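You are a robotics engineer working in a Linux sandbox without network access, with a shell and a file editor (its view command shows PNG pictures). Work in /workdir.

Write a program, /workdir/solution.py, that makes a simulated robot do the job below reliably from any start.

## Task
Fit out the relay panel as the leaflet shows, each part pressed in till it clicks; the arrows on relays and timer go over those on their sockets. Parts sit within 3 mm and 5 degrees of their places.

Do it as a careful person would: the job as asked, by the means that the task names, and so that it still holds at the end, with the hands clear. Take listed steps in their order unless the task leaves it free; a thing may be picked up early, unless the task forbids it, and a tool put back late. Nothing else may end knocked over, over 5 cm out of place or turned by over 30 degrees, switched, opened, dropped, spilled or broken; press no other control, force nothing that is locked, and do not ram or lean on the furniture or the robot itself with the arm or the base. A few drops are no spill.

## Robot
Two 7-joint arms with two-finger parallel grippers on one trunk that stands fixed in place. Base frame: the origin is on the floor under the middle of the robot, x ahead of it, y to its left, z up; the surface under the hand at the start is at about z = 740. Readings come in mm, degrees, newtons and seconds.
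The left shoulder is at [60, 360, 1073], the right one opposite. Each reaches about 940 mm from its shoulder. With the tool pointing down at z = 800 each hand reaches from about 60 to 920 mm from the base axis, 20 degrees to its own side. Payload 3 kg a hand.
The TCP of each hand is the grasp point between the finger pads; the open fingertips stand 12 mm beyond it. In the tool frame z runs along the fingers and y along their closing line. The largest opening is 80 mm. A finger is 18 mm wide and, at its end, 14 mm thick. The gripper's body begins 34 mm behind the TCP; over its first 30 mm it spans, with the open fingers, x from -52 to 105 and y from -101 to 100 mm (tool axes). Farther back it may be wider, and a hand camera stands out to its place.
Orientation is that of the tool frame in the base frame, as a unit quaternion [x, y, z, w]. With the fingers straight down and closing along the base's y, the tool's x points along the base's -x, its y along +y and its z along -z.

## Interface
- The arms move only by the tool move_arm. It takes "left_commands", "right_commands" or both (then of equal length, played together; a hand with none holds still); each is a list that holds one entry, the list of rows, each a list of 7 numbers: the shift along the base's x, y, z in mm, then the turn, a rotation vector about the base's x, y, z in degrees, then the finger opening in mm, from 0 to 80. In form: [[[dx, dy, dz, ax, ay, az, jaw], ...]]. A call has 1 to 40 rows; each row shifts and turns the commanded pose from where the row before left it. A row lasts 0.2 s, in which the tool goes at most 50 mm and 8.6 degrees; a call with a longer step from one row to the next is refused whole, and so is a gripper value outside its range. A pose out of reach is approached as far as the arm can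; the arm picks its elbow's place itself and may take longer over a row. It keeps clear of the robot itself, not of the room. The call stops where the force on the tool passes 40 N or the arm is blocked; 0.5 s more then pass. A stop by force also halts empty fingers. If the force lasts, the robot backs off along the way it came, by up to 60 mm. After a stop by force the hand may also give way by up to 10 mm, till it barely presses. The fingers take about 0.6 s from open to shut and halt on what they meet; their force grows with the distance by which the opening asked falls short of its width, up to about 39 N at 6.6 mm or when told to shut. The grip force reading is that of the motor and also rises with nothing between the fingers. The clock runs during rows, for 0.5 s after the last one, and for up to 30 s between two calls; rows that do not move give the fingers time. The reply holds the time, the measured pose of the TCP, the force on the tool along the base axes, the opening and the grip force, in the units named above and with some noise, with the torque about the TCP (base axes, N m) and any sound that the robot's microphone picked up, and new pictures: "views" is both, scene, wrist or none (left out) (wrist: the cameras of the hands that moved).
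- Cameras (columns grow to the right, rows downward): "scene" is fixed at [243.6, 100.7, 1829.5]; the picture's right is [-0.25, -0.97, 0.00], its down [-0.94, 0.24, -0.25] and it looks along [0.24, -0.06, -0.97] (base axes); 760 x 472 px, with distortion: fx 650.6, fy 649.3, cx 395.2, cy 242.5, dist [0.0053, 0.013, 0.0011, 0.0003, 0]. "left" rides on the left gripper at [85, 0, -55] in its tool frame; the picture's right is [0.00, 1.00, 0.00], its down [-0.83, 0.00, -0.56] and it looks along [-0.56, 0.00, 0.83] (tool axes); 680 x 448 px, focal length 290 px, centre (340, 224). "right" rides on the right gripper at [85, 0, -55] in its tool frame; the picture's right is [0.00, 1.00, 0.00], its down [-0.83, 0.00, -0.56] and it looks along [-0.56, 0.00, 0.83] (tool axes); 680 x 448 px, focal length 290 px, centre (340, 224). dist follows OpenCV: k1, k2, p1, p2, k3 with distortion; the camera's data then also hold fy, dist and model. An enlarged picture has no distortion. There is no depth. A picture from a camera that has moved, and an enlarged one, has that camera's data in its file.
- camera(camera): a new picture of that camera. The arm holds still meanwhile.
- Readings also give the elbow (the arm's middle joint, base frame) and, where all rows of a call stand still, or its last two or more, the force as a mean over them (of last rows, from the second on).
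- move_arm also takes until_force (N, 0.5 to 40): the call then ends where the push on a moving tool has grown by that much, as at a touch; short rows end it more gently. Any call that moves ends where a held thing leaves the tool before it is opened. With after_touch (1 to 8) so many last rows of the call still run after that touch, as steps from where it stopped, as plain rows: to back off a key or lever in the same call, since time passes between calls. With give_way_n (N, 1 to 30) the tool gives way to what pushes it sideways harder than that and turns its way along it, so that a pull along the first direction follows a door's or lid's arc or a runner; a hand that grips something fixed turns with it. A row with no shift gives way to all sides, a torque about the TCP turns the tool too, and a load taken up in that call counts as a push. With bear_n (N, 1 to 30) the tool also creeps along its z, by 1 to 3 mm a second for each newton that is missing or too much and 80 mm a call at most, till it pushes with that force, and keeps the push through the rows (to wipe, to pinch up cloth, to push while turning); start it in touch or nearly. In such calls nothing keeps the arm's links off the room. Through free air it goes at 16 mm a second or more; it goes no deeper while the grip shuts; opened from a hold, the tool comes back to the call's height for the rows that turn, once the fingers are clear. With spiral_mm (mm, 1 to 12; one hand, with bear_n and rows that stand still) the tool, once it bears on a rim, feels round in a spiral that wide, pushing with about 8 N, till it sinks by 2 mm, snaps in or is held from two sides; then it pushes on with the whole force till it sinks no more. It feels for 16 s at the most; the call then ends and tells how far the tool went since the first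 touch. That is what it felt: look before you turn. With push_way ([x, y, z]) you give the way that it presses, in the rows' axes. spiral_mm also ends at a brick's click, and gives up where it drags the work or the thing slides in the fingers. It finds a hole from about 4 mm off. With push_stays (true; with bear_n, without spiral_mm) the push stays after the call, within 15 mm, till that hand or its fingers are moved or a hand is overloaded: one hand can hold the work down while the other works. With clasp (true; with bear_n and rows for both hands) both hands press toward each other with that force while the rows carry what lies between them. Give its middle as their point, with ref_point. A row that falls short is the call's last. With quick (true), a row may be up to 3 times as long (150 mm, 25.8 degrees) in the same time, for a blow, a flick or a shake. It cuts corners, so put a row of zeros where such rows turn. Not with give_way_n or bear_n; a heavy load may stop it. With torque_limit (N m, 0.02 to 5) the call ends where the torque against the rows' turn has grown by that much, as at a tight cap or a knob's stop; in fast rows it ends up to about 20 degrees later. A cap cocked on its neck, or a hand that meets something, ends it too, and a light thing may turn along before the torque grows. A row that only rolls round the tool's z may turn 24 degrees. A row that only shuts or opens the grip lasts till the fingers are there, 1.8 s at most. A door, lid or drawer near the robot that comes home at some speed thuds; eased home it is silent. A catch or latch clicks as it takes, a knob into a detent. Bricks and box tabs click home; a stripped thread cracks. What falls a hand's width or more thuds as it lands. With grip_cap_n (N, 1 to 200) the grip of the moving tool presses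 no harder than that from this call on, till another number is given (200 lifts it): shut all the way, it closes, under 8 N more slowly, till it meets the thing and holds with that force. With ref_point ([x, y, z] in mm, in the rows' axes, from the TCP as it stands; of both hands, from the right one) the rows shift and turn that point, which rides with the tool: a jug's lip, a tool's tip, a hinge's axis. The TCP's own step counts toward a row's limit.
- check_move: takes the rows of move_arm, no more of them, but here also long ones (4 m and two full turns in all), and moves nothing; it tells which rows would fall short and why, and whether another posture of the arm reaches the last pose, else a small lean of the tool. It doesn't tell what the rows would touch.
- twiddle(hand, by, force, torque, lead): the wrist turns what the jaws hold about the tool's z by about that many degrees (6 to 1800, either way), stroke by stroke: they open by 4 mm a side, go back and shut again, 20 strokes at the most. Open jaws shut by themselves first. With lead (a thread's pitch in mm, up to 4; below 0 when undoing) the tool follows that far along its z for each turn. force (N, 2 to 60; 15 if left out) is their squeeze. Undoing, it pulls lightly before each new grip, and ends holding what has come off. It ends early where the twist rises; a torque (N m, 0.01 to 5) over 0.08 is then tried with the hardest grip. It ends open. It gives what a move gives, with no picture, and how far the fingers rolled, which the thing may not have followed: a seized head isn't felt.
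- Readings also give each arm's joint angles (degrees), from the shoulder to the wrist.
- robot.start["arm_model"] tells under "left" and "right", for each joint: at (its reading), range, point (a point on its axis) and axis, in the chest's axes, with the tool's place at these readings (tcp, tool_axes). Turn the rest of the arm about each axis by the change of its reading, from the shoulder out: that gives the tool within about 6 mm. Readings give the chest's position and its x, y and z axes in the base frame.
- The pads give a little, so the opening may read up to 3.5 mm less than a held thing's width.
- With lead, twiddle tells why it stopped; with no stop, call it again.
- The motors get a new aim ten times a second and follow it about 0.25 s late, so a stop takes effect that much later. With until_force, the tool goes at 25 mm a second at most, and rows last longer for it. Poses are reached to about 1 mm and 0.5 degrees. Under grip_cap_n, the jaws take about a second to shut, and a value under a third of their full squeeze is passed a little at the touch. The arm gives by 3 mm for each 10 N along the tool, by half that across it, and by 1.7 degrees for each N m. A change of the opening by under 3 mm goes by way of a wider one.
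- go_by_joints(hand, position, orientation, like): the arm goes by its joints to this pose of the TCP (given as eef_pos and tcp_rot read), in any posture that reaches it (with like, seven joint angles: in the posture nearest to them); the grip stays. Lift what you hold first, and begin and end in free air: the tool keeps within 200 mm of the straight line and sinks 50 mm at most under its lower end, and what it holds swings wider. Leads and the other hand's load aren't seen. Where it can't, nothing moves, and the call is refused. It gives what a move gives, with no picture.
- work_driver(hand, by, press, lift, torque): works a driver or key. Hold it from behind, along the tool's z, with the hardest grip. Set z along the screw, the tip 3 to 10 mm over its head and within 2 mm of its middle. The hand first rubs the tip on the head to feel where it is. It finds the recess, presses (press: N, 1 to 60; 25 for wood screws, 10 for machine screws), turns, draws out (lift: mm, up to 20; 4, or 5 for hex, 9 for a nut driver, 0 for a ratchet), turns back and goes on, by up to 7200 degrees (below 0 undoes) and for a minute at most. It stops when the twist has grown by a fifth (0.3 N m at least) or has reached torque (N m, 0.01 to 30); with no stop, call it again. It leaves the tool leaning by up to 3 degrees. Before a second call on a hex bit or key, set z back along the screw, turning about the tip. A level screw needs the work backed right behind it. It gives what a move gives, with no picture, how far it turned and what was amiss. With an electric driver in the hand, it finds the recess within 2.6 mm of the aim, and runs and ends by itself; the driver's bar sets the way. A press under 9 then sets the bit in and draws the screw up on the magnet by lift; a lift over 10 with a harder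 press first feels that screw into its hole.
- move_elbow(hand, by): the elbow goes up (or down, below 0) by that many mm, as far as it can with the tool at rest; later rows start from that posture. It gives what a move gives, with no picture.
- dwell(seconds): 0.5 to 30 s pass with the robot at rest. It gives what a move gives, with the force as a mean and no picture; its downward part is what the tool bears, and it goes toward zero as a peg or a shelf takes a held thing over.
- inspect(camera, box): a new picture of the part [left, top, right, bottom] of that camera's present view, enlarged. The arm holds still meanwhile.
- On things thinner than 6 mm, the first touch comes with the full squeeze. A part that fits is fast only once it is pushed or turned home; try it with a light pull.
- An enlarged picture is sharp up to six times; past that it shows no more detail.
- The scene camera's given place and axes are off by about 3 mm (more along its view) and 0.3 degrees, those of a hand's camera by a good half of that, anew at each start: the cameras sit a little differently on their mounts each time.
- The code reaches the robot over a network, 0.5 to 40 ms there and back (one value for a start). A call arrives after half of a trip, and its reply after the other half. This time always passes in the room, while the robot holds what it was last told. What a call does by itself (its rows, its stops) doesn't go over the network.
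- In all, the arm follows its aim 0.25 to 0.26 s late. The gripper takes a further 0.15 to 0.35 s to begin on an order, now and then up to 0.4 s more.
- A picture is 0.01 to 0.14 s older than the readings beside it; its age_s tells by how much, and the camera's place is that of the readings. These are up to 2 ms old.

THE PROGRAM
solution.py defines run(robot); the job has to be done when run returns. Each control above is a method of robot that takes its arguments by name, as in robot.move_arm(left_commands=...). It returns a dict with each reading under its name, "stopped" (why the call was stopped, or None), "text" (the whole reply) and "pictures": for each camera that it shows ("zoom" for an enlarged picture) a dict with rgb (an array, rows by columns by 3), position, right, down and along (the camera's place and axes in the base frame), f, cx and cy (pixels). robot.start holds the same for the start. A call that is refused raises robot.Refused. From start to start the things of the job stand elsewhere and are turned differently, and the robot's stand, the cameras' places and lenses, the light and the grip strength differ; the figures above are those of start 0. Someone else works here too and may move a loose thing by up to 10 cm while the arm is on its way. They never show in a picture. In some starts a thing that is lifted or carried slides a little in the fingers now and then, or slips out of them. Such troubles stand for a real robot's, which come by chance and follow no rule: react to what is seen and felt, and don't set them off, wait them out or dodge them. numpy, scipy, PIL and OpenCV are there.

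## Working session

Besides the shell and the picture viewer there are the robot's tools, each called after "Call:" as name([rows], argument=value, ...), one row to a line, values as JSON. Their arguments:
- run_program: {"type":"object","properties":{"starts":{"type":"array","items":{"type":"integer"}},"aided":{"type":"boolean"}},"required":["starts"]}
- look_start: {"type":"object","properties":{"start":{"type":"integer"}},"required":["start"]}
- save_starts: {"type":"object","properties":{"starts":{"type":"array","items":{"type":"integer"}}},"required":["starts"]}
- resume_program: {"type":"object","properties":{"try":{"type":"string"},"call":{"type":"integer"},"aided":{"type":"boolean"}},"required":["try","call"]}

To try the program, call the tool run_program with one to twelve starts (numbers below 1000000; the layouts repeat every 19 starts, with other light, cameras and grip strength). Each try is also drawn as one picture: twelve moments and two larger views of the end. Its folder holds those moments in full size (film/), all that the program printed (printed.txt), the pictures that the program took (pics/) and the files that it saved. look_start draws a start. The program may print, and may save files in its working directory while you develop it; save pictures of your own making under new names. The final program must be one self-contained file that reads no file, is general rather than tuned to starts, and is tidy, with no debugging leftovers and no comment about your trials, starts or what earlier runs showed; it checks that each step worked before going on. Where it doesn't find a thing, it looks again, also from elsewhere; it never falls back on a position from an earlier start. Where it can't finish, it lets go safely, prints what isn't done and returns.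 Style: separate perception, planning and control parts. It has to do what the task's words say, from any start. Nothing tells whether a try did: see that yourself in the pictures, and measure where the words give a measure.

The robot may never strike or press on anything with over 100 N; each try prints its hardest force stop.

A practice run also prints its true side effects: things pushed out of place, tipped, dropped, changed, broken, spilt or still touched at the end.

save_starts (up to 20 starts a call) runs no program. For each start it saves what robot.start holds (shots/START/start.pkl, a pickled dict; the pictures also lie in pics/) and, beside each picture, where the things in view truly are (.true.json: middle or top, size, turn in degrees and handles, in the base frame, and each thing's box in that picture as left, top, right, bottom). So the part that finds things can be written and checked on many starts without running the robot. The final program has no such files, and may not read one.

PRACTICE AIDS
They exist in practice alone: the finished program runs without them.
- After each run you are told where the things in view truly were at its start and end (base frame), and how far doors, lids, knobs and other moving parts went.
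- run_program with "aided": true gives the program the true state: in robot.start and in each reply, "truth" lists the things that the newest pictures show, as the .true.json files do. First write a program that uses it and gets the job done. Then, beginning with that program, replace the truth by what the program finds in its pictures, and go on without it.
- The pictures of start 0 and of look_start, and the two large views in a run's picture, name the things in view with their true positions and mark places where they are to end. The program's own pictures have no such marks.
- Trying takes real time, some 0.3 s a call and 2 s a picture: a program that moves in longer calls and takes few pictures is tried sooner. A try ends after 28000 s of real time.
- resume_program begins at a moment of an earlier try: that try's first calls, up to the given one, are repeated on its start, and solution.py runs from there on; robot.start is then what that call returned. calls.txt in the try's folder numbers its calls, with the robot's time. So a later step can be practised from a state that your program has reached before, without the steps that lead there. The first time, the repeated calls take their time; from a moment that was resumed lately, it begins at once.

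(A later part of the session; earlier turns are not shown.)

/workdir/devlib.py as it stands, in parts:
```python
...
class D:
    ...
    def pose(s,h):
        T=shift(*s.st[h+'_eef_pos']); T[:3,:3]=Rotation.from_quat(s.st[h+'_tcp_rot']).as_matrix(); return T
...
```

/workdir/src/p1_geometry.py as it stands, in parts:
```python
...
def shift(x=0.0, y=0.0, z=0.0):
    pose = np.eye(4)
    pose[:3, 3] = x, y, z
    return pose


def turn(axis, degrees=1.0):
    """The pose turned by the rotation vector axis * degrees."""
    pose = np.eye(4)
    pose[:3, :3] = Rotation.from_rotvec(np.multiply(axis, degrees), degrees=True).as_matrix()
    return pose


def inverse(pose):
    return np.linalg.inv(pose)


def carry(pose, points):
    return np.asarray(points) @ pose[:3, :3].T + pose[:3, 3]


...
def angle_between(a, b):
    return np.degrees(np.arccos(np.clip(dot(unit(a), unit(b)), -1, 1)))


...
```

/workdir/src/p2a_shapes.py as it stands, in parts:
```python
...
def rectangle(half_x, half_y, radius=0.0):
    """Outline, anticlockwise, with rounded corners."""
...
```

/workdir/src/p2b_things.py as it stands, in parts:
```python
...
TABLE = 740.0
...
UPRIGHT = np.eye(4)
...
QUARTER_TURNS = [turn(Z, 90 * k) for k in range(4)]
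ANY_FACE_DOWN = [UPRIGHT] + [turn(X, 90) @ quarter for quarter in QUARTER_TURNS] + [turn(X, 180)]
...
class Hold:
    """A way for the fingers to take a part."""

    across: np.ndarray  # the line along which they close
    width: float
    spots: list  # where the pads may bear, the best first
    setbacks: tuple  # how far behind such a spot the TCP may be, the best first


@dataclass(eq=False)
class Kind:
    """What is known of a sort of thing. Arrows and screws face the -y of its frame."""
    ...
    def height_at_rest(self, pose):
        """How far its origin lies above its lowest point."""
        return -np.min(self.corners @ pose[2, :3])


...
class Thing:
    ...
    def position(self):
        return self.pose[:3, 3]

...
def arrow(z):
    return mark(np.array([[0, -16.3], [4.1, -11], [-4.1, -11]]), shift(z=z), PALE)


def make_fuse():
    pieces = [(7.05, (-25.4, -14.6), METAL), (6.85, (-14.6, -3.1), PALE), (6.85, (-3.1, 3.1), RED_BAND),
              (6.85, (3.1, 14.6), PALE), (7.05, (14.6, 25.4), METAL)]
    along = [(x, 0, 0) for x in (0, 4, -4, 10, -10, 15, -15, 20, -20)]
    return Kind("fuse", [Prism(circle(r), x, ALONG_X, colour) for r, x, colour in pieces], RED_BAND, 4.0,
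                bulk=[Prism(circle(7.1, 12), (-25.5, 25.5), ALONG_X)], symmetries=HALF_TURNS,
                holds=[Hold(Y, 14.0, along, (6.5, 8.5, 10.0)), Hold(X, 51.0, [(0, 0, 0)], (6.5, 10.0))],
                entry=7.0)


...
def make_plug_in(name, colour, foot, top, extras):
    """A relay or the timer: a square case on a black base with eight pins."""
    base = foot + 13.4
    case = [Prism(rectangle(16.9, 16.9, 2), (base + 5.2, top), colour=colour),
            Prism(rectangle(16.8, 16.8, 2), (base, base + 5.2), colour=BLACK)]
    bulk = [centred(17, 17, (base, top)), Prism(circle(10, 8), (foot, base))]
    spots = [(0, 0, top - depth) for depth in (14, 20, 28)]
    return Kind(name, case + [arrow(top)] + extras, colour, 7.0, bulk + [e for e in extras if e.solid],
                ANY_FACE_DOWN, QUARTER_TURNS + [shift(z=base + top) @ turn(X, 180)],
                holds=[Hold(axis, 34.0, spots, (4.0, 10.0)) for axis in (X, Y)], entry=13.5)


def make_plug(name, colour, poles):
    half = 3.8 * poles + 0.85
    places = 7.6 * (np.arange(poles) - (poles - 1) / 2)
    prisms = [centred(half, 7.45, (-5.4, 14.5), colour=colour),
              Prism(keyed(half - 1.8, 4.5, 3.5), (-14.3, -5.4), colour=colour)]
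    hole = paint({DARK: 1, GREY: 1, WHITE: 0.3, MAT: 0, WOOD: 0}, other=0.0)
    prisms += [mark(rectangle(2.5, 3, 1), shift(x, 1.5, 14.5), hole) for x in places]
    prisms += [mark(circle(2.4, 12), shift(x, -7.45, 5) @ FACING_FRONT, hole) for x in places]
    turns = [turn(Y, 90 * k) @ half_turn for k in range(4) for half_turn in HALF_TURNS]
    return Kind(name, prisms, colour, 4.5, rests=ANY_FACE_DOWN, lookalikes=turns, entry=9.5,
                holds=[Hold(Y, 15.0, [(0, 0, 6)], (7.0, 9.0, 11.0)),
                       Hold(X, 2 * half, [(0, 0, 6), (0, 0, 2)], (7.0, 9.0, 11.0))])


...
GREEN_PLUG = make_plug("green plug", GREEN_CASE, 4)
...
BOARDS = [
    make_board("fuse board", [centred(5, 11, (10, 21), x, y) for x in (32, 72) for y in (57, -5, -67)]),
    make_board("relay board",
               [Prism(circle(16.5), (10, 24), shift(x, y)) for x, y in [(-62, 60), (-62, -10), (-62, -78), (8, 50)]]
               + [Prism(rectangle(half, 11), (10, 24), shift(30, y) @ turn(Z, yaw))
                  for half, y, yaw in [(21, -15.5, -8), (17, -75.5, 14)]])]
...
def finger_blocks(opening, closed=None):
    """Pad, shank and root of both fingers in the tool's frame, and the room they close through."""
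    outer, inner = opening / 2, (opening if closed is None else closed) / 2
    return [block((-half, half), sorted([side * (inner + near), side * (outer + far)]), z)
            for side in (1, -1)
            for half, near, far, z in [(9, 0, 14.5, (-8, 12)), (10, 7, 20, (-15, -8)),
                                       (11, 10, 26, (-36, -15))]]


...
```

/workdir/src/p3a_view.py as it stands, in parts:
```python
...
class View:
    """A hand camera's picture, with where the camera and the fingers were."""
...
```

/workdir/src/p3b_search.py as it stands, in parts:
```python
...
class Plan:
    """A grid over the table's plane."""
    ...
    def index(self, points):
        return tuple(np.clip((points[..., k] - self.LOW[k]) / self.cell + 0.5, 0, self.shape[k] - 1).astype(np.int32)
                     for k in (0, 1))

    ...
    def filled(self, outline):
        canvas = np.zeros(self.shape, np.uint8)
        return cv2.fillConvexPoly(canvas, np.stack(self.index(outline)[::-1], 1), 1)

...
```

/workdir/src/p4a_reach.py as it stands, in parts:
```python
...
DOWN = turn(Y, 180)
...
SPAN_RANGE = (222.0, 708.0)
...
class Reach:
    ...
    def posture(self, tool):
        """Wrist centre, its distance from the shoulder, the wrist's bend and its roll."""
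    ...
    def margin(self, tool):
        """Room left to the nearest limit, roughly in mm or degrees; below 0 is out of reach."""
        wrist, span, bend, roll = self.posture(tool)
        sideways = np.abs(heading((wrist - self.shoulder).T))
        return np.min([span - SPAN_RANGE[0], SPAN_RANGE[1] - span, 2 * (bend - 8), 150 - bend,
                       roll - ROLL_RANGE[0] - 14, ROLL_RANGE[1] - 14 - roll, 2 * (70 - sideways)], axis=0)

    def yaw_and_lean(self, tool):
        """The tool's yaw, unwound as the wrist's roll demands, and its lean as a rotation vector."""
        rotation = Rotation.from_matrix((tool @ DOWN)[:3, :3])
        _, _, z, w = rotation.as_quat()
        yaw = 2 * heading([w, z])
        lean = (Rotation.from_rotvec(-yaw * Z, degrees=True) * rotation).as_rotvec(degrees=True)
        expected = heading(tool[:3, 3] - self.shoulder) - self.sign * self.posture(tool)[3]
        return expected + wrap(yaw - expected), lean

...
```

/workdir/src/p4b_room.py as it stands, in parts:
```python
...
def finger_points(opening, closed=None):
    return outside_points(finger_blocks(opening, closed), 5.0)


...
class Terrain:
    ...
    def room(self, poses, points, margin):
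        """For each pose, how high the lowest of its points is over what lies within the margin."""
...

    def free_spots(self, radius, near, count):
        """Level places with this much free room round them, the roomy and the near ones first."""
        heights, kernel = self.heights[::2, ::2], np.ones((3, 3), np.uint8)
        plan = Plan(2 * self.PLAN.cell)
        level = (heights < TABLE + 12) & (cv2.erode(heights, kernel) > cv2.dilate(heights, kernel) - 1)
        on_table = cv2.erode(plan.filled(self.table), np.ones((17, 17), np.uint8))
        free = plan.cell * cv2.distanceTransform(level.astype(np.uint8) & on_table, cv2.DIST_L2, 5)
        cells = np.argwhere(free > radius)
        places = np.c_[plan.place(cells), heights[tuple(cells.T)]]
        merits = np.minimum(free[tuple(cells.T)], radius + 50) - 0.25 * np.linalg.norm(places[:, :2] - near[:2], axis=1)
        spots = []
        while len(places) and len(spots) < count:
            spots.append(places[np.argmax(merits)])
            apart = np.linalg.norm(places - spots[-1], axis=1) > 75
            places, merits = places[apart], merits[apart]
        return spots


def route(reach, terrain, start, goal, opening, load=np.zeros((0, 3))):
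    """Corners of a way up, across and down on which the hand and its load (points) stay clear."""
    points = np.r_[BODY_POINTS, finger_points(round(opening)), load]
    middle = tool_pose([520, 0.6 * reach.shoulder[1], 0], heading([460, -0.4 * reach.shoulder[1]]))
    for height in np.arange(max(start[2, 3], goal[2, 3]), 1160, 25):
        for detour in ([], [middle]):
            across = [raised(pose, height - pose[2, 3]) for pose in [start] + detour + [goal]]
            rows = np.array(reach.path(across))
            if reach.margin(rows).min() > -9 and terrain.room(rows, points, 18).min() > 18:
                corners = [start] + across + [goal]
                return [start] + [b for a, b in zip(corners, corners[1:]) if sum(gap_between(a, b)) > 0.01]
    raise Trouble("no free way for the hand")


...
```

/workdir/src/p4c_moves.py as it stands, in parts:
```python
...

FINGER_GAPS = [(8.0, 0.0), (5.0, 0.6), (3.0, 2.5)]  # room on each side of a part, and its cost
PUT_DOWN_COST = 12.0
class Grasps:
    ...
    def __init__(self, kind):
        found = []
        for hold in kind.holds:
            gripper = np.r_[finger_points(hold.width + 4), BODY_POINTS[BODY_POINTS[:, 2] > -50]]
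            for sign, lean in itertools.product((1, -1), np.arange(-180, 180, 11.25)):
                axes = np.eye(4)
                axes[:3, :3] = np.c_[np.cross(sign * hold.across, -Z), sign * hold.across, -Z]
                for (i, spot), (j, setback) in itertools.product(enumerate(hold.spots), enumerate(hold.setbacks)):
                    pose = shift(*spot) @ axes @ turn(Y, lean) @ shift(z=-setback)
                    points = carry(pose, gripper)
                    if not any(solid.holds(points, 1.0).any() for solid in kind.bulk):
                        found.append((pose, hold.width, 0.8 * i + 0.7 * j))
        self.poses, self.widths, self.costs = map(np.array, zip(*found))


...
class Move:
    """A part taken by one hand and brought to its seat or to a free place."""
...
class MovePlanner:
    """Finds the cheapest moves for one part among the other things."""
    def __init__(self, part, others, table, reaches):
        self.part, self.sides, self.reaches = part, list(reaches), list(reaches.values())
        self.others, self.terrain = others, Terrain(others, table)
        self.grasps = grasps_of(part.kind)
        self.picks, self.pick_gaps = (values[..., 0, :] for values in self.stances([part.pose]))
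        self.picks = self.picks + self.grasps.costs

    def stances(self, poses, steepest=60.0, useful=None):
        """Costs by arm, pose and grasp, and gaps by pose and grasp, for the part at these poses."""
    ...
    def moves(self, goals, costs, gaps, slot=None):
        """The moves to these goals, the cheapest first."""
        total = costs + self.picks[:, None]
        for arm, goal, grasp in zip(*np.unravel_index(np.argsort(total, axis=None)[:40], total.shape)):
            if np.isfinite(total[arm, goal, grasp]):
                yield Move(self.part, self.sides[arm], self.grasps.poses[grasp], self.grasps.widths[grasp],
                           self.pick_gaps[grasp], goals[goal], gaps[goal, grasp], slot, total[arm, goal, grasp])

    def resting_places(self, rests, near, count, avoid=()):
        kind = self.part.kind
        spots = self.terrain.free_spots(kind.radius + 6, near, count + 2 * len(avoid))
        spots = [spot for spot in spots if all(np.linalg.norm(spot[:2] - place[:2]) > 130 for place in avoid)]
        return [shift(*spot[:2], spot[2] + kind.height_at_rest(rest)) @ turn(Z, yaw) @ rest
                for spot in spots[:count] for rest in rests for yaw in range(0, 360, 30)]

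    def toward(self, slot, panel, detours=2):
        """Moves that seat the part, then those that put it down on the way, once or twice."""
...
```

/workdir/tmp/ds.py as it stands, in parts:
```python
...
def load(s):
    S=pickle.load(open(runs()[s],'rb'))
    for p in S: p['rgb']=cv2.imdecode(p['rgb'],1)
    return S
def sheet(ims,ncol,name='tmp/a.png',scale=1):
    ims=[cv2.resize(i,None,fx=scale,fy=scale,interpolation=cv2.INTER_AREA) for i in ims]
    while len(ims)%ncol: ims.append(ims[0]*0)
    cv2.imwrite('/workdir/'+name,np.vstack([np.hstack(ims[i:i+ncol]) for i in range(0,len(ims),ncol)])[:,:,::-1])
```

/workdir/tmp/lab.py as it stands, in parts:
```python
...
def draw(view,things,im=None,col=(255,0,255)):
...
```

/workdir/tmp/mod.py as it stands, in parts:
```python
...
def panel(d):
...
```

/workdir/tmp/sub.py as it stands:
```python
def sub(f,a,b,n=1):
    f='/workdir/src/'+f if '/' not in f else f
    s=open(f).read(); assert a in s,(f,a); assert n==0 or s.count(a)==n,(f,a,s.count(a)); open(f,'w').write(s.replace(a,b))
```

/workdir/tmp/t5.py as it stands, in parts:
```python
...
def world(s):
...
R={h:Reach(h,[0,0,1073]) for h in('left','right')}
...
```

```bash
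cd /workdir && cat tmp/lab.py tmp/t5.py tmp/sub.py devlib.py tmp/dump2.py
```

```text
import sys,time; sys.path.insert(0,'/workdir/tmp')
from ds import *
import glob
for f in sorted(glob.glob('/workdir/src/p[0-5]*.py')): exec(compile(open(f).read(),f,'exec'))
cal=pickle.load(open('/workdir/tmp/cal.pkl','rb'))
COL=np.array([[255,0,255],[90,150,120],[230,200,140],[90,60,30],[0,0,0],[120,120,130],[255,255,255],[255,0,0],[255,120,0],[150,100,0],[0,0,255],[0,255,0]],np.uint8)
KN={'relay panel':PANEL,'cartridge fuse':FUSE,'fuse cover':COVER,'amber relay':RELAY,'blue timer':TIMER,'green terminal plug':GREEN_PLUG,'orange terminal plug':ORANGE_PLUG,'fuse board':BOARDS[0],'relay board':BOARDS[1],'relay panel leaflet':LEAFLET}
def getviews(s,mounted=True):
    S=load(s); tone={h:mat_tone([p for p in S if p['tag']=='survey' and p['hand']==h]) for h in('left','right')}
    for p in S:
        p['view']=View(p,80,tone[p['hand']],cal[s,p['hand']][0] if mounted else np.eye(4)); p['view'].rgb=p['rgb']
    return S
def tpose(t,z=None):
    c=list(t['centre'])
    if z is not None: c[2]=z
    return shift(*c)@turn(Z,t['yaw'])
def draw(view,things,im=None,col=(255,0,255)):
    im=view.rgb.astype(np.uint8).copy() if im is None else im
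    for th in things:
        m=EdgeMatch(view,th.kind.shape,th.pose,1)
        for p,a,s in zip(m.pixels,m.across,m.scale):
            t=np.array([a[1],-a[0]])*s*.4
            cv2.line(im,tuple(((p-t)*16).astype(int)),tuple(((p+t)*16).astype(int)),col,1,cv2.LINE_AA,4)
    return im
exec(open('/workdir/tmp/t2.py').read().split("if __name__")[0])
import os
def world(s):
    f=f'/workdir/tmp/w{s}.pkl'
    if not os.path.exists(f):
        S=getviews(s); table=table_outline([p['view'] for p in S if p['tag']=='survey']); out=[]
        for t in S[0]['things']:
            k=KN[t['name']]; P=tpose(t,None if k.holds else 740)
            if t['tilt'] and k.holds:
                P=examine(Evidence(k,[p['view'] for p in S if p['tag']=='close' and p['thing']['centre']==t['centre']],[],table),np.array(t['centre']),20).thing.pose
            out.append((t['name'],P))
        pickle.dump((table,out),open(f,'wb'))
    table,out=pickle.load(open(f,'rb')); return table,[Thing(KN[n],P) for n,P in out]
R={h:Reach(h,[0,0,1073]) for h in('left','right')}
if __name__=='__main__':
  for s in map(int,sys.argv[1:]):
    table,things=world(s); panel=[t for t in things if t.kind is PANEL][0]; done=[]; out=[]; t0=time.time()
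    for slot in SLOTS:
        for it in range(4):
            loose=[t for t in things if t.kind is slot.kind and t not in done]; best=None
            for det in(0,1,2):
                ms=[m for p in loose for m in itertools.islice(MovePlanner(p,[t for t in things if t is not p],table,R).toward(slot,panel,det),1)]
                if ms: best=min(ms,key=lambda m:m.cost); break
            if best is None: out.append(f'NONE:{slot.name}{[np.round(p.position[:2]).tolist() for p in loose]}'); p=loose[0]; p.pose=panel.pose@slot.seat; done.append(p); break
            try:
                T=Terrain([t for t in things if t is not best.part],table); a=best.part.pose@best.grasp; b=raised(best.goal@best.grasp,36)
                r=route(R[best.side],T,a,b,best.width,carry(inverse(best.grasp),best.part.kind.skin)); hh=max(p[2,3] for p in r)
            except Trouble: hh=9999
            nv=len(viewpoints(R[best.side],Terrain(things,table),[t for t in things if t is not best.part and not t.kind.flat],best.part.position,CLOSE_VIEWS))
            out.append(f"{'' if best.slot else '>'}{best.side[0]}{best.cost:.0f}"+(f'h{hh-740:.0f}' if hh>950 else '')+(f'v{nv}' if nv<3 else '')); best.part.pose=best.goal
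            if best.slot: done.append(best.part); break
    print(s,s%19,round(time.time()-t0),*out,flush=True)
def sub(f,a,b,n=1):
    f='/workdir/src/'+f if '/' not in f else f
    s=open(f).read(); assert a in s,(f,a); assert n==0 or s.count(a)==n,(f,a,s.count(a)); open(f,'w').write(s.replace(a,b))
import pickle,cv2,numpy as np,time
for f in ('p0_head','p1_geometry','p4_kinematics'): exec(open(f'/workdir/src/{f}.py').read())
MOUNT=np.eye(4); MOUNT[:3,:3]=np.array([[0,1,0],[-.8267,0,-.5626],[-.5626,0,.8267]]).T; MOUNT[:3,3]=85,0,-55
class D:
    def __init__(s,robot):
        s.r=robot; s.st=robot.start; s.reach={'left':Reach('left',[60,360,1073]),'right':Reach('right',[60,-360,1073])}
        s.aim={h:s.pose(h) for h in s.reach}; s.shots=[]; s.jaw={h:80 for h in s.reach}; s.truth={}
    def pose(s,h):
        T=shift(*s.st[h+'_eef_pos']); T[:3,:3]=Rotation.from_quat(s.st[h+'_tcp_rot']).as_matrix(); return T
    def go(s,h,*Ts):
        rows=[]
        for T in Ts:
            for P in s.reach[h].line(s.aim[h],T,True):
                rows.append([*map(float,step_between(s.aim[h],P)),s.jaw[h]]); s.aim[h]=P
        rows.append([0]*6+[s.jaw[h]])
        for i in range(0,len(rows),40): s.st=s.r.move_arm(**{h+'_commands':[rows[i:i+40]]})
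        if gap_between(s.pose(h),s.aim[h])[0]>5 or gap_between(s.pose(h),s.aim[h])[1]>3 or s.st['stopped']:
            print('SHORT',h,np.round(s.aim[h][:3,3]),np.round(s.reach[h].posture(s.aim[h])[1:]),s.st[h+'_joint angles'],[l for l in s.st['text'].split('\n') if 'row' in l]); s.aim[h]=s.pose(h)
    def shot(s,h,tag,point=None,size=None):
        if point is None: r=s.r.camera(camera=h); pic=r['pictures'][h]
        else:
            q=carry(inverse(s.pose(h)@MOUNT),point); u,v=340+290*q[0]/q[2],224+290*q[1]/q[2]
            hh=np.clip(290*size/q[2]/2,224/6,224); hw=hh*680/448
            u=np.clip(u,hw,680-hw); v=np.clip(v,hh,448-hh)
            r=s.r.inspect(camera=h,box=[float(u-hw),float(v-hh),float(u+hw),float(v+hh)]); pic=r['pictures']['zoom']
        pic=dict(pic); pic['rgb']=cv2.imencode('.png',pic['rgb'])[1]; pic.update(tag=tag,hand=h,tool=s.pose(h),opening=s.st[h+'_width'],truth=r.get('truth'))
        s.shots.append(pic); return pic
    def save(s): pickle.dump(s.shots,open('shots.pkl','wb'))
import json,sys
ab={'relay panel':'P','cartridge fuse':'f','fuse cover':'C','amber relay':'R','blue timer':'T','green terminal plug':'g','orange terminal plug':'o','fuse board':'FB','relay board':'RB','relay panel leaflet':'L'}
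for s in (map(int,sys.argv[1:]) if len(sys.argv)>1 else range(19)):
    seen={}
    for c in('scene','left','right'):
        for th in json.load(open(f'shots/{s}/pics/000_{c}.true.json'))['things']: seen[(th['name'],tuple(th['centre']))]=th
    print(s,' '.join(f"{ab[t['name']]}({t['centre'][0]:.0f},{t['centre'][1]:.0f},{t['centre'][2]-740:.0f};{t['yaw']:.0f}"+(f";T{t['tilt']}" if t['tilt'] else '')+')' for t in seen.values()))
```

View /workdir/start0/pics/000_scene.png

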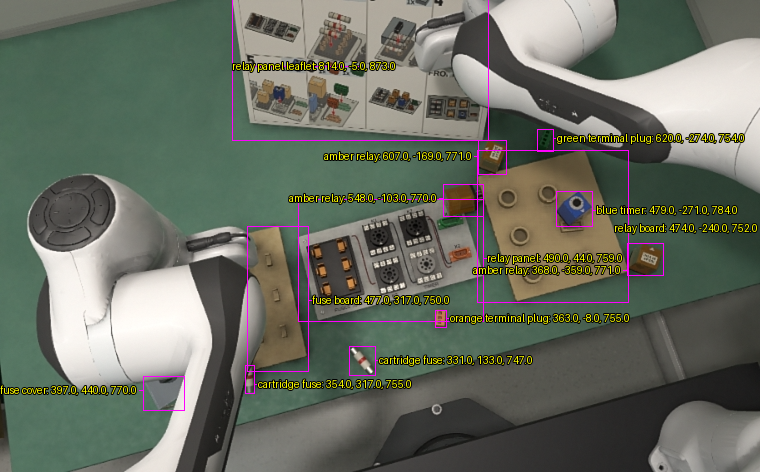

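```bash
cd /workdir && python3 tmp/dump2.py; ls runs; cat tmp/ds.py; cat tmp/t2.py
```

```text
0 P(490,44,19;-90) f(557,284,17;103) f(354,317,15;-11;T19) f(331,133,7;-155) C(397,440,30;107;T8) R(548,-103,30;175;T89) R(607,-169,31;143) R(368,-359,31;53) T(479,-271,44;-69) g(620,-274,14;-38) o(363,-8,15;-20) L(814,-5,133;-110) FB(477,317,10;-91) RB(474,-240,12;-90)
1 P(528,-87,19;-4) f(421,117,17;22) f(676,93,7;-156;T22) f(491,103,17;98) C(607,197,35;-95) R(543,-283,41;159) R(388,-409,31;-87) R(358,-289,17;-109;T90) T(641,-429,44;59) g(488,-404,17;-122;T90) o(435,-229,14;54) FB(526,176,10;-86) RB(531,-380,12;-89)
2 P(654,90,19;-90) f(465,203,7;-57) f(540,110,7;174) f(732,455,17;-137) C(575,338,35;100) R(488,-313,31;-139) R(769,62,31;-93) R(476,54,31;7) T(768,-76,34;-149) g(711,-258,24;-112) o(570,-270,24;-163) FB(646,387,10;-88) RB(606,-194,12;-86)
3 P(604,-60,19;-90) f(427,97,7;-32) f(564,176,17;-46;T45) f(468,-104,7;-15) C(489,314,32;-37;T10) R(715,-109,31;-164) R(420,-34,31;-130) R(472,-161,31;-101) T(733,-261,34;136) g(417,-146,14;-153) o(474,-209,14;135) FB(594,244,10;-85) RB(536,-365,12;-82) L(864,38,133;-86)
4 P(533,-64,19;-85) f(652,93,7;-65) f(726,150,17;-112) f(641,352,7;169) C(686,258,35;140) R(658,-62,31;-28) R(781,-237,31;90) R(605,-454,31;125) T(738,-167,17;95;T90) g(758,-69,14;137) o(792,-323,7;-90;T90) FB(624,220,10;-90) RB(624,-340,12;-90) L(918,-16,133;-88)
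5 P(515,43,19;-92) f(550,301,17;117) f(387,197,7;14;T112) f(606,236,7;61) C(525,437,33;-108;T9) R(632,-147,31;-141) R(382,-235,41;58) R(338,-79,17;35;T90) T(325,-12,34;-168) g(461,-374,7;-161;T90) o(545,-327,24;43) RB(474,-240,12;-90) FB(474,320,10;-90) L(778,-7,133;-89)
6 P(497,91,19;-164) f(620,261,7;108) f(334,265,7;124;T22) f(419,273,17;-173) C(352,375,35;77;T9) R(567,-92,17;163;T90) R(557,-334,41;-53) R(350,-118,31;0) T(532,-64,34;-119) g(520,-204,24;-48) o(571,-204,24;129) FB(474,320,10;-90) RB(474,-240,12;-90) L(818,54,133;-97)
7 P(670,-21,19;-101) f(687,251,17;-79) f(466,9,7;128) f(452,131,7;162) C(546,348,35;-119) R(413,-234,31;-19) R(483,-123,31;-34) R(759,-256,17;-101;T90) T(526,-398,44;42) g(633,-392,24;164) o(432,-174,15;-106) RB(580,-313,12;-88) FB(600,285,10;-91)
8 P(607,48,19;-89) f(727,102,7;12) f(654,376,17;-65) f(500,250,17;125;T45) C(463,414,33;-95;T7) R(590,-327,41;4) R(462,-62,31;10) R(490,-8,31;-69) g(694,-289,24;114) o(413,-28,15;138) FB(580,340,10;-87) RB(608,-260,12;-104) L(916,-34,133;-87)
9 P(632,44,19;-99) f(504,72,7;-94) f(508,399,17;-102) f(687,314,17;95) C(600,441,33;37;T7) R(591,-261,34;177;T90) R(581,-328,41;152) R(493,-299,41;108) T(727,-227,34;-141) g(436,-20,14;169) o(440,-334,15;-103) RB(574,-240,12;-90) FB(574,320,10;-90) L(876,42,133;-91)
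10 P(634,-15,19;-89) f(765,88,7;125) f(460,74,7;54) f(582,190,17;103) C(764,233,32;-23;T7) R(641,-388,41;66) R(779,-221,31;84) R(526,-348,41;122) T(751,-304,34;-26) g(502,-68,14;-50) o(479,-324,15;96) FB(617,275,10;-88) RB(624,-290,12;-90)
11 P(640,-99,19;-88) f(486,51,7;-100;T83) f(783,-74,7;159) f(717,238,17;-83) C(549,225,35;67) R(512,-156,17;136;T90) R(602,-510,31;138) R(487,-259,17;61;T90) T(459,-328,34;141) g(779,-381,14;53) o(461,-397,15;-145) FB(624,170,10;-90) RB(623,-384,12;-89)
12 P(510,84,19;-88) f(327,257,7;-114;T45) f(331,98,7;140) f(390,181,7;-47) C(494,398,35;-170) R(642,-150,17;-110;T90) R(311,176,31;178) R(404,-310,31;149) T(477,-274,44;-144) g(369,-59,14;153) o(607,-220,15;-122) RB(474,-190,12;-90) FB(441,387,10;-79) L(812,19,133;-81)
13 P(608,26,19;11) f(428,201,7;-18) f(410,90,7;-146) f(537,370,17;-6) C(654,379,35;-5) R(410,-157,31;78) R(432,-274,31;-86) R(591,-374,41;-40) T(716,-277,34;-172) g(665,-170,7;-172;T90) o(460,-124,15;-72) RB(574,-290,12;-90) FB(602,279,10;-87) L(912,-64,133;-89)
14 P(665,-91,19;173) f(743,60,7;179) f(532,87,7;125;T68) f(530,172,7;-108) C(729,212,35;-80) R(795,-281,31;76) R(635,-382,41;70) R(511,-288,31;23) T(779,-411,44;-85) g(603,-254,14;-124) o(507,-399,15;-81) FB(674,170,10;-90) RB(674,-390,12;-90)
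15 P(551,-14,19;-87) f(313,126,7;-102) f(333,221,7;129) f(595,253,17;79) C(411,375,31;108;T8) R(335,-279,31;-116) R(360,-84,31;157) R(303,-201,31;97) T(389,-8,34;-106) g(532,-364,24;5) o(499,-421,7;55;T90) FB(505,270,10;-88) L(765,-28,133;-94) RB(462,-291,12;-92)
16 P(517,-99,19;-83) f(673,112,7;114) f(383,69,7;119) f(444,258,17;81) C(571,286,33;69;T9) R(360,-292,31;-46) R(366,-438,31;-160) R(533,-293,41;-34) T(637,-335,44;65) g(510,-519,7;16;T90) o(548,-465,24;-54) RB(524,-390,12;-90) FB(524,170,10;-90) L(851,11,133;-89)
17 P(548,36,19;161) f(372,252,7;80) f(609,240,17;-133) f(484,389,13;81;T14) C(564,362,35;-24) R(542,-176,31;-110) R(431,-143,31;99) R(384,-352,31;7) T(595,-347,44;102) g(659,-122,14;77) o(524,-121,15;21) FB(524,270,10;-90) RB(533,-297,12;-93)
18 P(639,-125,19;-88) f(616,143,17;31;T22) f(513,-29,7;-78) f(775,93,7;-56) C(568,267,35;-120) R(767,-81,31;54) R(623,-408,37;90;T90) R(489,-111,31;82) T(477,-293,34;165) g(757,-422,14;116) o(472,-482,14;122) FB(606,191,10;-90) RB(624,-390,12;-90)
002_start1
003_start1
004_start4
005_start4
006_start4
007_start0
007_start14
007_start3
008_start20
008_start21
008_start23
008_start24
008_start25
008_start26
008_start27
008_start9
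009_start10
009_start11
009_start12
009_start13
009_start15
009_start16
009_start17
009_start18
import pickle,cv2,glob,re,numpy as np
def runs():
    return {int(re.search(r'start(\d+)',f).group(1)):f for f in sorted(glob.glob('/workdir/runs/0[01][0-9]_start*/shots.pkl')) if 7<=int(f.split('/')[-2][:3])<=10}
def load(s):
    S=pickle.load(open(runs()[s],'rb'))
    for p in S: p['rgb']=cv2.imdecode(p['rgb'],1)
    return S
def sheet(ims,ncol,name='tmp/a.png',scale=1):
    ims=[cv2.resize(i,None,fx=scale,fy=scale,interpolation=cv2.INTER_AREA) for i in ims]
    while len(ims)%ncol: ims.append(ims[0]*0)
    cv2.imwrite('/workdir/'+name,np.vstack([np.hstack(ims[i:i+ncol]) for i in range(0,len(ims),ncol)])[:,:,::-1])
exec(open('/workdir/tmp/lab.py').read())
def err(th,S):
    ts=[t for t in S[0]['things'] if KN[t['name']] is th.kind]
    t=min(ts,key=lambda t:np.linalg.norm(np.array(t['centre'][:2])-th.position[:2]))
    d=th.position-t['centre']; 
    if not th.kind.holds: d[2]=0
    tilt=angle_between(th.pose[:3,2],Z); dy=wrap(heading(th.pose[:3,0])-t['yaw'])
    if len(th.kind.symmetries)>1: dy=wrap(2*dy)/2
    dt=0 if th.kind is FUSE else tilt-t['tilt']
    if t['tilt']>60 and th.kind is not FUSE: dy=wrap(4*dy)/4*0
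    return np.linalg.norm(d),dy,dt
if __name__=='__main__':
  for s in (map(int,sys.argv[1:]) if len(sys.argv)>1 else runs()):
    S=getviews(s); V=[p['view'] for p in S if p['tag']=='survey']; del S[1:]; t0=time.time()
    table=table_outline(V); known=[]; out=[]
    for kind,n in[(LEAFLET,1),(PANEL,1),(BOARDS,2),(COVER,1),(TIMER,1),(RELAY,3),(GREEN_PLUG,1),(ORANGE_PLUG,1),(FUSE,3)]:
        kinds=kind if isinstance(kind,list) else [kind]; kind=kinds[0]; f=find(kinds,n,V,known,table); known+=[x.thing for x in f]
        if len(f)<n: out.append(f'MISSING {kind.name}')
        for x in f:
            e=err(x.thing,S)
            if e[0]>(8 if kind is LEAFLET else 3) or abs(e[1])>4 or abs(e[2])>5 or x.colours<.45 or x.edges<.5: out.append(f'{kind.name}[{e[0]:.0f},{e[1]:.0f},{e[2]:.0f};{x.colours:.2f},{x.edges:.2f}]')
    print(s,round(time.time()-t0),*out,flush=True)
```

```bash
cd /workdir && python3 - <<'E'
exec(open('tmp/sub.py').read())
sub('p4c_moves.py',"(3.0, 2.5)]","(3.0, 2.5), (2.0, 4.0)]")
E
cat > tmp/t6.py <<'E'
exec(open('/workdir/tmp/t5.py').read().split("if __name__")[0])
for s,kind,xy in[(0,RELAY,(548,-103)),(25,RELAY,(567,-92)),(26,RELAY,(759,-256)),(9,RELAY,(591,-261)),(20,GREEN_PLUG,(488,-404)),(14,COVER,(729,212))]:
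    table,things=world(s); panel=[t for t in things if t.kind is PANEL][0]
    p=min([t for t in things if t.kind is kind],key=lambda t:np.linalg.norm(t.position[:2]-xy))
    M=MovePlanner(p,[t for t in things if t is not p],table,R); slot=[x for x in SLOTS if x.kind is kind][0]
    tools=p.pose@M.grasps.poses; lean=angle_between(tools[:,:3,2],-Z); roll=np.abs(90-angle_between(tools[:,:3,1],Z))
    ok=(lean<60)&(roll<25); 
    mg=np.array([r.margin(tools) for r in R.values()]).max(0)>0; body=M.terrain.room(tools,BODY_POINTS,7.5)>4
    fr=np.array([M.terrain.room(t,finger_points(w+4,w),1.5)[0] for t,w in zip(tools,M.grasps.widths)])
    print(s,kind.name,np.round(p.position),np.round(p.pose[2,:3],2),'n',len(tools),ok.sum(),'reach',(ok&mg).sum(),'body',(ok&mg&body).sum(),'fing',(ok&mg&body&(fr>1)).sum(),'best',np.round(np.sort(fr[ok&mg&body])[-3:],1),'picks',np.isfinite(M.picks).sum(1))
    for det in (0,1,2):
        m=list(itertools.islice(M.toward(slot,panel,det),1)); print('   ',det,[(x.side,round(x.cost),np.round(x.goal[:3,3])) for x in m])
E
OMP_NUM_THREADS=1 python3 tmp/t6.py
```

```text
Traceback (most recent call last):
  File "/workdir/tmp/t6.py", line 1, in <module>
    exec(open('/workdir/tmp/t5.py').read().split("if __name__")[0])
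    ~~~~^^^^^^^^^^^^^^^^^^^^^^^^^^^^^^^^^^^^^^^^^^^^^^^^^^^^^^^^^^^
  File "<string>", line 1
    exec(open('/workdir/tmp/t2.py').read().split("
                                                 ^
SyntaxError: unterminated string literal (detected at line 1)
```

```bash
cd /workdir && sed -i "1s/.*/exec(open('\/workdir\/tmp\/t5.py').read().rsplit('if __name__',1)[0])/" tmp/t6.py && OMP_NUM_THREADS=1 python3 tmp/t6.py
```

```text
0 relay [ 549. -104.  771.] [ 0.88 -0.47  0.03] n 676 0 reach 0 body 0 fing 0 best [] picks [0 0]
    0 []
    1 []
    2 []
25 relay [566. -93. 759.] [0. 1. 0.] n 676 124 reach 124 body 0 fing 0 best [] picks [0 0]
    0 []
    1 []
    2 []
26 relay [ 757. -256.  758.] [-1.  0. -0.] n 676 124 reach 62 body 41 fing 41 best [16.1 16.1 16.1] picks [ 0 41]
    0 []
    1 []
    2 []
9 relay [ 590. -259.  774.] [0.63 0.77 0.01] n 676 0 reach 0 body 0 fing 0 best [] picks [0 0]
    0 []
    1 []
    2 []
20 green plug [ 487. -403.  760.] [-0. -1.  0.] n 576 132 reach 121 body 63 fing 0 best [-4.9 -4.9 -4.9] picks [0 0]
    0 []
    1 []
    2 []
14 fuse cover [729. 212. 775.] [0. 0. 1.] n 54 54 reach 54 body 54 fing 54 best [39. 39. 39.] picks [54  0]
    0 []
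    1 []
    2 []
```

```bash
cd /workdir && cat > tmp/t7.py <<'E'
exec(open('/workdir/tmp/t5.py').read().rsplit('if __name__',1)[0])
ims=[]
for s,kind,xy in[(0,RELAY,(548,-103)),(25,RELAY,(567,-92)),(9,RELAY,(591,-261)),(20,GREEN_PLUG,(488,-404))]:
    table,things=world(s); S=load(s)
    p=min([t for t in things if t.kind is kind],key=lambda t:np.linalg.norm(t.position[:2]-xy))
    c=[q for q in S if q['tag']=='close' and np.linalg.norm(np.array(q['thing']['centre'][:2])-xy)<3]
    for q in c[:2]:
        v=View(q,80,np.zeros(3),cal[s,q['hand']][0]); v.rgb=q['rgb']; ims.append(draw(v,[p]))
sheet(ims,2,scale=.8)
E
OMP_NUM_THREADS=1 python3 tmp/t7.py
```

```text
(no output)
```

View /workdir/tmp/a.png

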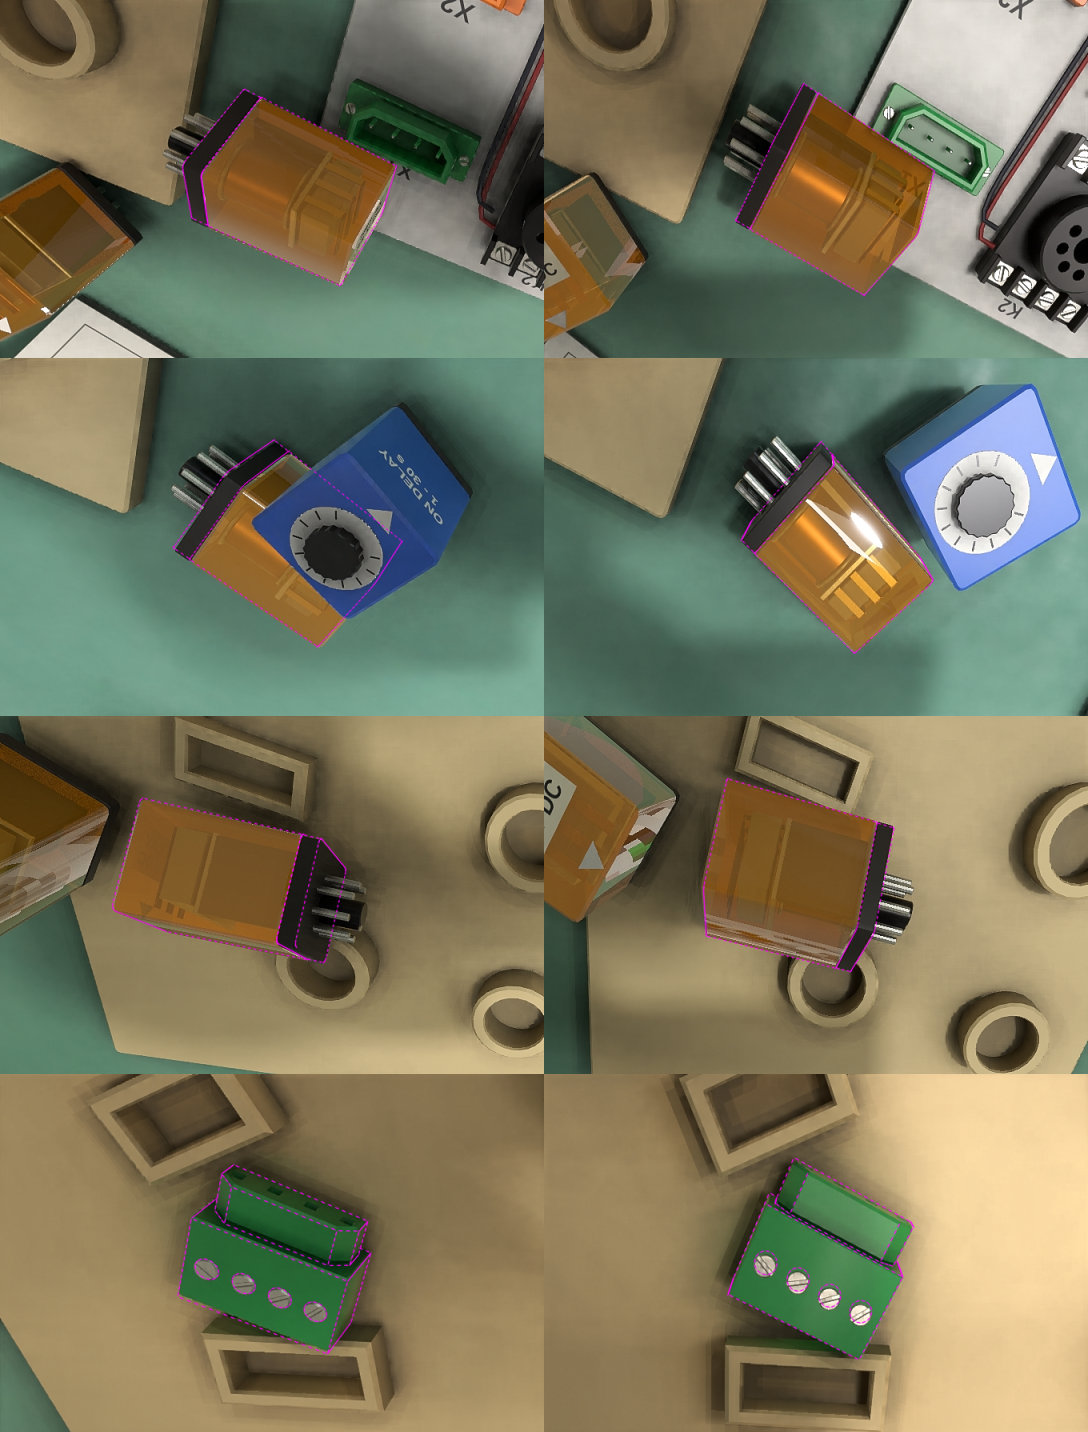

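```bash
cd /workdir && python3 - <<'E'
exec(open('tmp/sub.py').read())
sub('p2b_things.py','''    setbacks: tuple  # how far behind such a spot the TCP may be, the best first
''','''    setbacks: tuple  # how far behind such a spot the TCP may be, the best first
    cost: float = 0.0
''')
sub('p2b_things.py','''    spots = [(0, 0, top - depth) for depth in (14, 20, 28)]
    return Kind(name, case + [arrow(top)] + extras, colour, 7.0, bulk + [e for e in extras if e.solid],
                ANY_FACE_DOWN, QUARTER_TURNS + [shift(z=base + top) @ turn(X, 180)],
                holds=[Hold(axis, 34.0, spots, (4.0, 10.0)) for axis in (X, Y)], entry=13.5)
''','''    spots = [(0, 0, top - depth) for depth in (14, 20, 28)]
    holds = [Hold(axis, 34.0, spots, (4.0, 10.0)) for axis in (X, Y)]
    holds.append(Hold(Z, -2 * foot, [(0, 0, 0)], (2.0, 6.0), 6.0))
    return Kind(name, case + [arrow(top)] + extras, colour, 7.0, bulk + [e for e in extras if e.solid],
                ANY_FACE_DOWN, QUARTER_TURNS + [shift(z=base + top) @ turn(X, 180)], holds=holds, entry=13.5)
''')
sub('p2b_things.py','''[(0, 0, 6), (0, 0, 2)], (7.0, 9.0, 11.0))])''','''[(0, 0, 6), (0, 0, 2), (0, 0, -2)], (7.0, 9.0, 11.0))])''')
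sub('p4c_moves.py','''                axes = np.eye(4)
                axes[:3, :3] = np.c_[np.cross(sign * hold.across, -Z), sign * hold.across, -Z]
''','''                axes, along = np.eye(4), Y if hold.across[2] else -Z
                axes[:3, :3] = np.c_[np.cross(sign * hold.across, along), sign * hold.across, along]
''')
sub('p4c_moves.py','0.8 * i + 0.7 * j))','hold.cost + 0.8 * i + 0.7 * j))')
s=open('src/p4b_room.py').read()
a=s.index('    def free_spots'); b=s.index('def route(')
s=s[:a]+'''    def level_ground(self):
        """Places on the table and on its boards, and the free level room round each."""
        heights, kernel = self.heights[::2, ::2], np.ones((3, 3), np.uint8)
        plan = Plan(2 * self.PLAN.cell)
        level = (heights < TABLE + 12) & (cv2.erode(heights, kernel) > cv2.dilate(heights, kernel) - 1)
        on_table = cv2.erode(plan.filled(self.table), np.ones((17, 17), np.uint8))
        free = plan.cell * cv2.distanceTransform(level.astype(np.uint8) & on_table, cv2.DIST_L2, 5)
        cells = 3 * np.argwhere(free[::3, ::3] > 0)
        return np.c_[plan.place(cells), heights[tuple(cells.T)]], free[tuple(cells.T)]


'''+s[b:]
open('src/p4b_room.py','w').write(s)
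sub('p4a_reach.py','''    def yaw_and_lean(''','''    def ease(self, places):
        """The same for the distance alone, with the fingers straight down at each of some places."""
        tools = np.tile(DOWN, (len(places), 1, 1))
        tools[:, :3, 3] = places
        span = self.posture(tools)[1]
        return np.minimum(span - SPAN_RANGE[0], SPAN_RANGE[1] - span)

    def yaw_and_lean(''')
s=open('src/p4c_moves.py').read()
a=s.index('    def resting_places')
s=s[:a]+'''    def free_spots(self, near, count, takers, avoid):
        """Roomy places near a point, in reach of an arm that can bring the part and of a taker."""
        places, free = self.terrain.level_ground()
        ease = np.array([reach.ease(places + 30 * Z) for reach in self.reaches])
        ease = np.minimum(ease[self.takeable].max(axis=0), ease[takers].max(axis=0))
        merits = np.minimum(free, 80) + np.minimum(ease, 40) - 0.2 * np.linalg.norm(places - near, axis=1)
        usable = (free > 0.65 * self.part.kind.radius) & (ease > -40)
        for place in avoid:
            usable &= np.linalg.norm(places - place, axis=1) > 140
        spots = []
        while usable.any() and len(spots) < count:
            spots.append(places[usable][np.argmax(merits[usable])])
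            usable &= np.linalg.norm(places - spots[-1], axis=1) > 60
        return spots

    def resting_places(self, rests, spots):
        kind = self.part.kind
        poses = [shift(*spot[:2], spot[2] + kind.height_at_rest(rest)) @ turn(Z, yaw) @ rest
                 for spot in spots for rest in rests for yaw in range(0, 360, 30)]
        return [pose for pose, room in zip(poses, self.terrain.room(poses, kind.skin, 7.5)) if room > -1]

    def toward(self, slot, panel, detours):
        """Moves that seat the part, or that begin a way there with so many put-downs."""
        kind = self.part.kind
        seats = [panel.pose @ slot.seat @ symmetry for symmetry in kind.symmetries]
        seating, gaps = self.stances(seats, 24.0)
        seating += 3 * (angle_between(self.grasps.poses[:, :3, 2], -Z) / 11.25) ** 2
        last_leg = seating.min(axis=1) + self.grasps.costs
        takers = np.isfinite(last_leg).any(axis=1)
        if detours == 0:
            return self.moves(seats, seating, gaps, slot)
        if not (takers.any() and self.takeable.any()):
            return []
        near = (self.part.position + seats[0][:3, 3]) / 2
        if detours == 1:
            places = self.resting_places([UPRIGHT], self.free_spots(near, 10, takers, []))
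            costs, gaps = self.stances(places, useful=np.isfinite(np.r_[last_leg, self.picks]).any(axis=0))
        else:
            places = self.resting_places(kind.rests[:5], self.free_spots(near, 4, takers, []))
            costs, gaps = self.stances(places)
        onward = PUT_DOWN_COST + np.min(costs + last_leg[:, None], axis=(0, 2), initial=np.inf)
        if detours == 2:
            again = np.min(costs + onward[:, None], axis=1, initial=np.inf) + self.grasps.costs
            onward = np.minimum(onward, PUT_DOWN_COST + np.min(costs + again[:, None], axis=(0, 2)))
        return self.moves(places, costs + onward[:, None], gaps)

    def aside(self, avoid):
        """Moves that take the part out of the way of these places."""
        if not self.takeable.any():
            return []
        spots = self.free_spots(self.part.position, 6, self.takeable, avoid)
        places = self.resting_places(self.part.kind.rests[:5], spots)
        costs, gaps = self.stances(places, useful=np.isfinite(self.picks).any(axis=0))
        lying = np.array([place[2, 2] < 0.9 for place in places], bool)
        return self.moves(places, costs + PUT_DOWN_COST * lying[:, None], gaps)
'''
s=s.replace('''        self.picks = self.picks + self.grasps.costs
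''','''        self.picks = self.picks + self.grasps.costs
        self.takeable = np.isfinite(self.picks).any(axis=1)
''')
s=s.replace('''        for arm, goal, grasp in zip(*np.unravel_index(np.argsort(total, axis=None)[:40], total.shape)):
            if np.isfinite(total[arm, goal, grasp]):
                yield Move(self.part, self.sides[arm], self.grasps.poses[grasp], self.grasps.widths[grasp],
                           self.pick_gaps[grasp], goals[goal], gaps[goal, grasp], slot, total[arm, goal, grasp])
''','''        best = np.argwhere(np.isfinite(total))[np.argsort(total[np.isfinite(total)])[:40]]
        return [Move(self.part, self.sides[arm], self.grasps.poses[grasp], self.grasps.widths[grasp],
                     self.pick_gaps[grasp], goals[goal], gaps[goal, grasp], slot, total[arm, goal, grasp])
                for arm, goal, grasp in best]
''')
open('src/p4c_moves.py','w').write(s)
E
OMP_NUM_THREADS=1 python3 tmp/t6.py; (OMP_NUM_THREADS=1 python3 tmp/t5.py 0 20 21 3 23 24 25 26 27 9 > tmp/o1 2>&1 & OMP_NUM_THREADS=1 python3 tmp/t5.py 10 11 12 13 14 15 16 17 18 > tmp/o2 2>&1; wait; cat tmp/o1 tmp/o2)
```

```text
0 relay [ 549. -104.  771.] [ 0.88 -0.47  0.03] n 804 40 reach 36 body 18 fing 18 best [12.5 12.5 12.5] picks [18 14]
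    0 []
    1 []
    2 [('left', 38, array([654., 117., 757.]))]
25 relay [566. -93. 759.] [0. 1. 0.] n 804 168 reach 162 body 4 fing 0 best [-4.1 -0.4 -0.4] picks [0 0]
    0 []
    1 []
    2 []
26 relay [ 757. -256.  758.] [-1.  0. -0.] n 804 168 reach 96 body 41 fing 41 best [16.1 16.1 16.1] picks [ 0 41]
    0 []
    1 []
    2 [('right', 29, array([ 780., -441.,  757.]))]
9 relay [ 590. -259.  774.] [0.63 0.77 0.01] n 804 40 reach 40 body 0 fing 0 best [] picks [0 0]
    0 []
    1 []
    2 []
20 green plug [ 487. -403.  760.] [-0. -1.  0.] n 768 198 reach 183 body 96 fing 0 best [-4.  -3.5 -3.5] picks [0 0]
    0 []
    1 []
    2 []
14 fuse cover [729. 212. 775.] [0. 0. 1.] n 54 54 reach 54 body 54 fing 54 best [39. 39. 39.] picks [54  0]
    0 []
    1 [('left', 13, array([609., 189., 775.]))]
    2 [('left', 13, array([609., 189., 775.]))]
0 0 27 r1 l10 >l18 r5 l2 l0 l3 >l37 >l16 l0 l0 r3 l3
20 1 18 r1 >r18 l5 >l23 l5 l0 r0 r5 >r16h413 l0 r0 NONE:green plug X1[[487.0, -403.0]] l2
21 2 7 l0 l5 r5 l0 l0 l0 r1 r0 r2 r2
3 3 7 r0 NONE:back fuse[[563.0, 175.0], [468.0, -104.0]] NONE:front fuse[[468.0, -104.0]] l2 r0 l0 l0 r0 l3 l3
23 4 18 l0 l5 l8 l0 l0 r0 r0 >r21 r0 r2 >r33 >r19 r2
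24 5 38 >l13 l0 >l18 l5 >r18 r5 l0 l0 l2 >l31 >l16 l0 l1 >r19 r2 r5
25 6 9 l2 r18 >l23 l5 r4 r0 l0 NONE:relay K3[[566.0, -93.0]] r0 r3 r2
26 7 22 r0 l7 >l17 l5 l0 l0 l1 >r29 >l16 l0 r1 r2 l2
27 8 9 l0 l5 >r17 r5 l3 r0 l0 l0 l0 r2 l2
9 9 21 l0 l5 l7 l0 r0 r1 >l35 >l16 r0 r0 l2 r5
10 10 17 l0 r5 >l18 l5 l0 r0 r0 r0 r0 >r14 r2 r4
11 11 13 l0 r6 r7 l0 r0 >r17 r0 >l17 l0 r2 r4 r5
12 12 18 r2 l8 l12 l1 l1 r1 >r28 >r16 r0 l0 l2 r2
13 13 13 r0 r5 l6 l0 l0 r0 l0 r0 >r34 >r21 r4 l2
14 14 9 r3 r9 NONE:front fuse[[743.0, 60.0]] >l13 r1 r0 r0 r1 r0 r2 r3
15 15 10 l0h9259 l6 l6 l2 l0 l2 l2 l0 r3 >r19 r2
16 16 8 r0 l8 r9 l0 r0 l2 r4 r1 >r19 r2 r3
17 17 9 l1 l6 NONE:front fuse[[483.0, 389.0]] l0 l0 l0 l2 r0 r2 r2
18 18 12 l0 l7 >l24 l5 l0 r0 r1 >r16 r0 l1 r2 r4
```

```bash
cd /workdir && python3 - <<'E'
exec(open('tmp/sub.py').read())
sub('p2b_things.py','(9, 0, 14.5, (-8, 12))','(9, 0, 14, (-8, 12))')
sub('p2b_things.py','Hold(Y, 14.0, along','Hold(Y, 13.7, along')
E
cat > tmp/t7.py <<'E'
exec(open('/workdir/tmp/t5.py').read().rsplit('if __name__',1)[0])
table,things=world(20); S=load(20)
p=[t for t in things if t.kind is GREEN_PLUG][0]; B=[t for t in things if t.kind is BOARDS[1]][0]
c=[q for q in S if q['tag']=='close' and np.linalg.norm(np.array(q['thing']['centre'][:2])-(488,-404))<3]
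ims=[]
for q in c[:3]:
    v=View(q,80,np.zeros(3),cal[20,q['hand']][0]); v.rgb=q['rgb']; ims.append(draw(v,[p,B]))
sheet(ims,2,scale=.8)
im=np.full((700,700,3),255,np.uint8)
for th,col in((p,(0,160,0)),(B,(0,0,200))):
    for s in th.kind.bulk:
        q=carry(inverse(p.pose)@th.pose,s.corners)[:,[0,2]]*7+350
        cv2.polylines(im,[cv2.convexHull(q.astype(np.int32))],True,col,1)
for z in(0,):
  for sg in(1,-1): cv2.rectangle(im,(int(350+7*sg*18),int(350+7*(z-9))),(int(350+7*sg*32),int(350+7*(z+9))),(0,0,0),1)
cv2.imwrite('tmp/b.png',im)
E
OMP_NUM_THREADS=1 python3 tmp/t7.py
```

```text
(no output)
```

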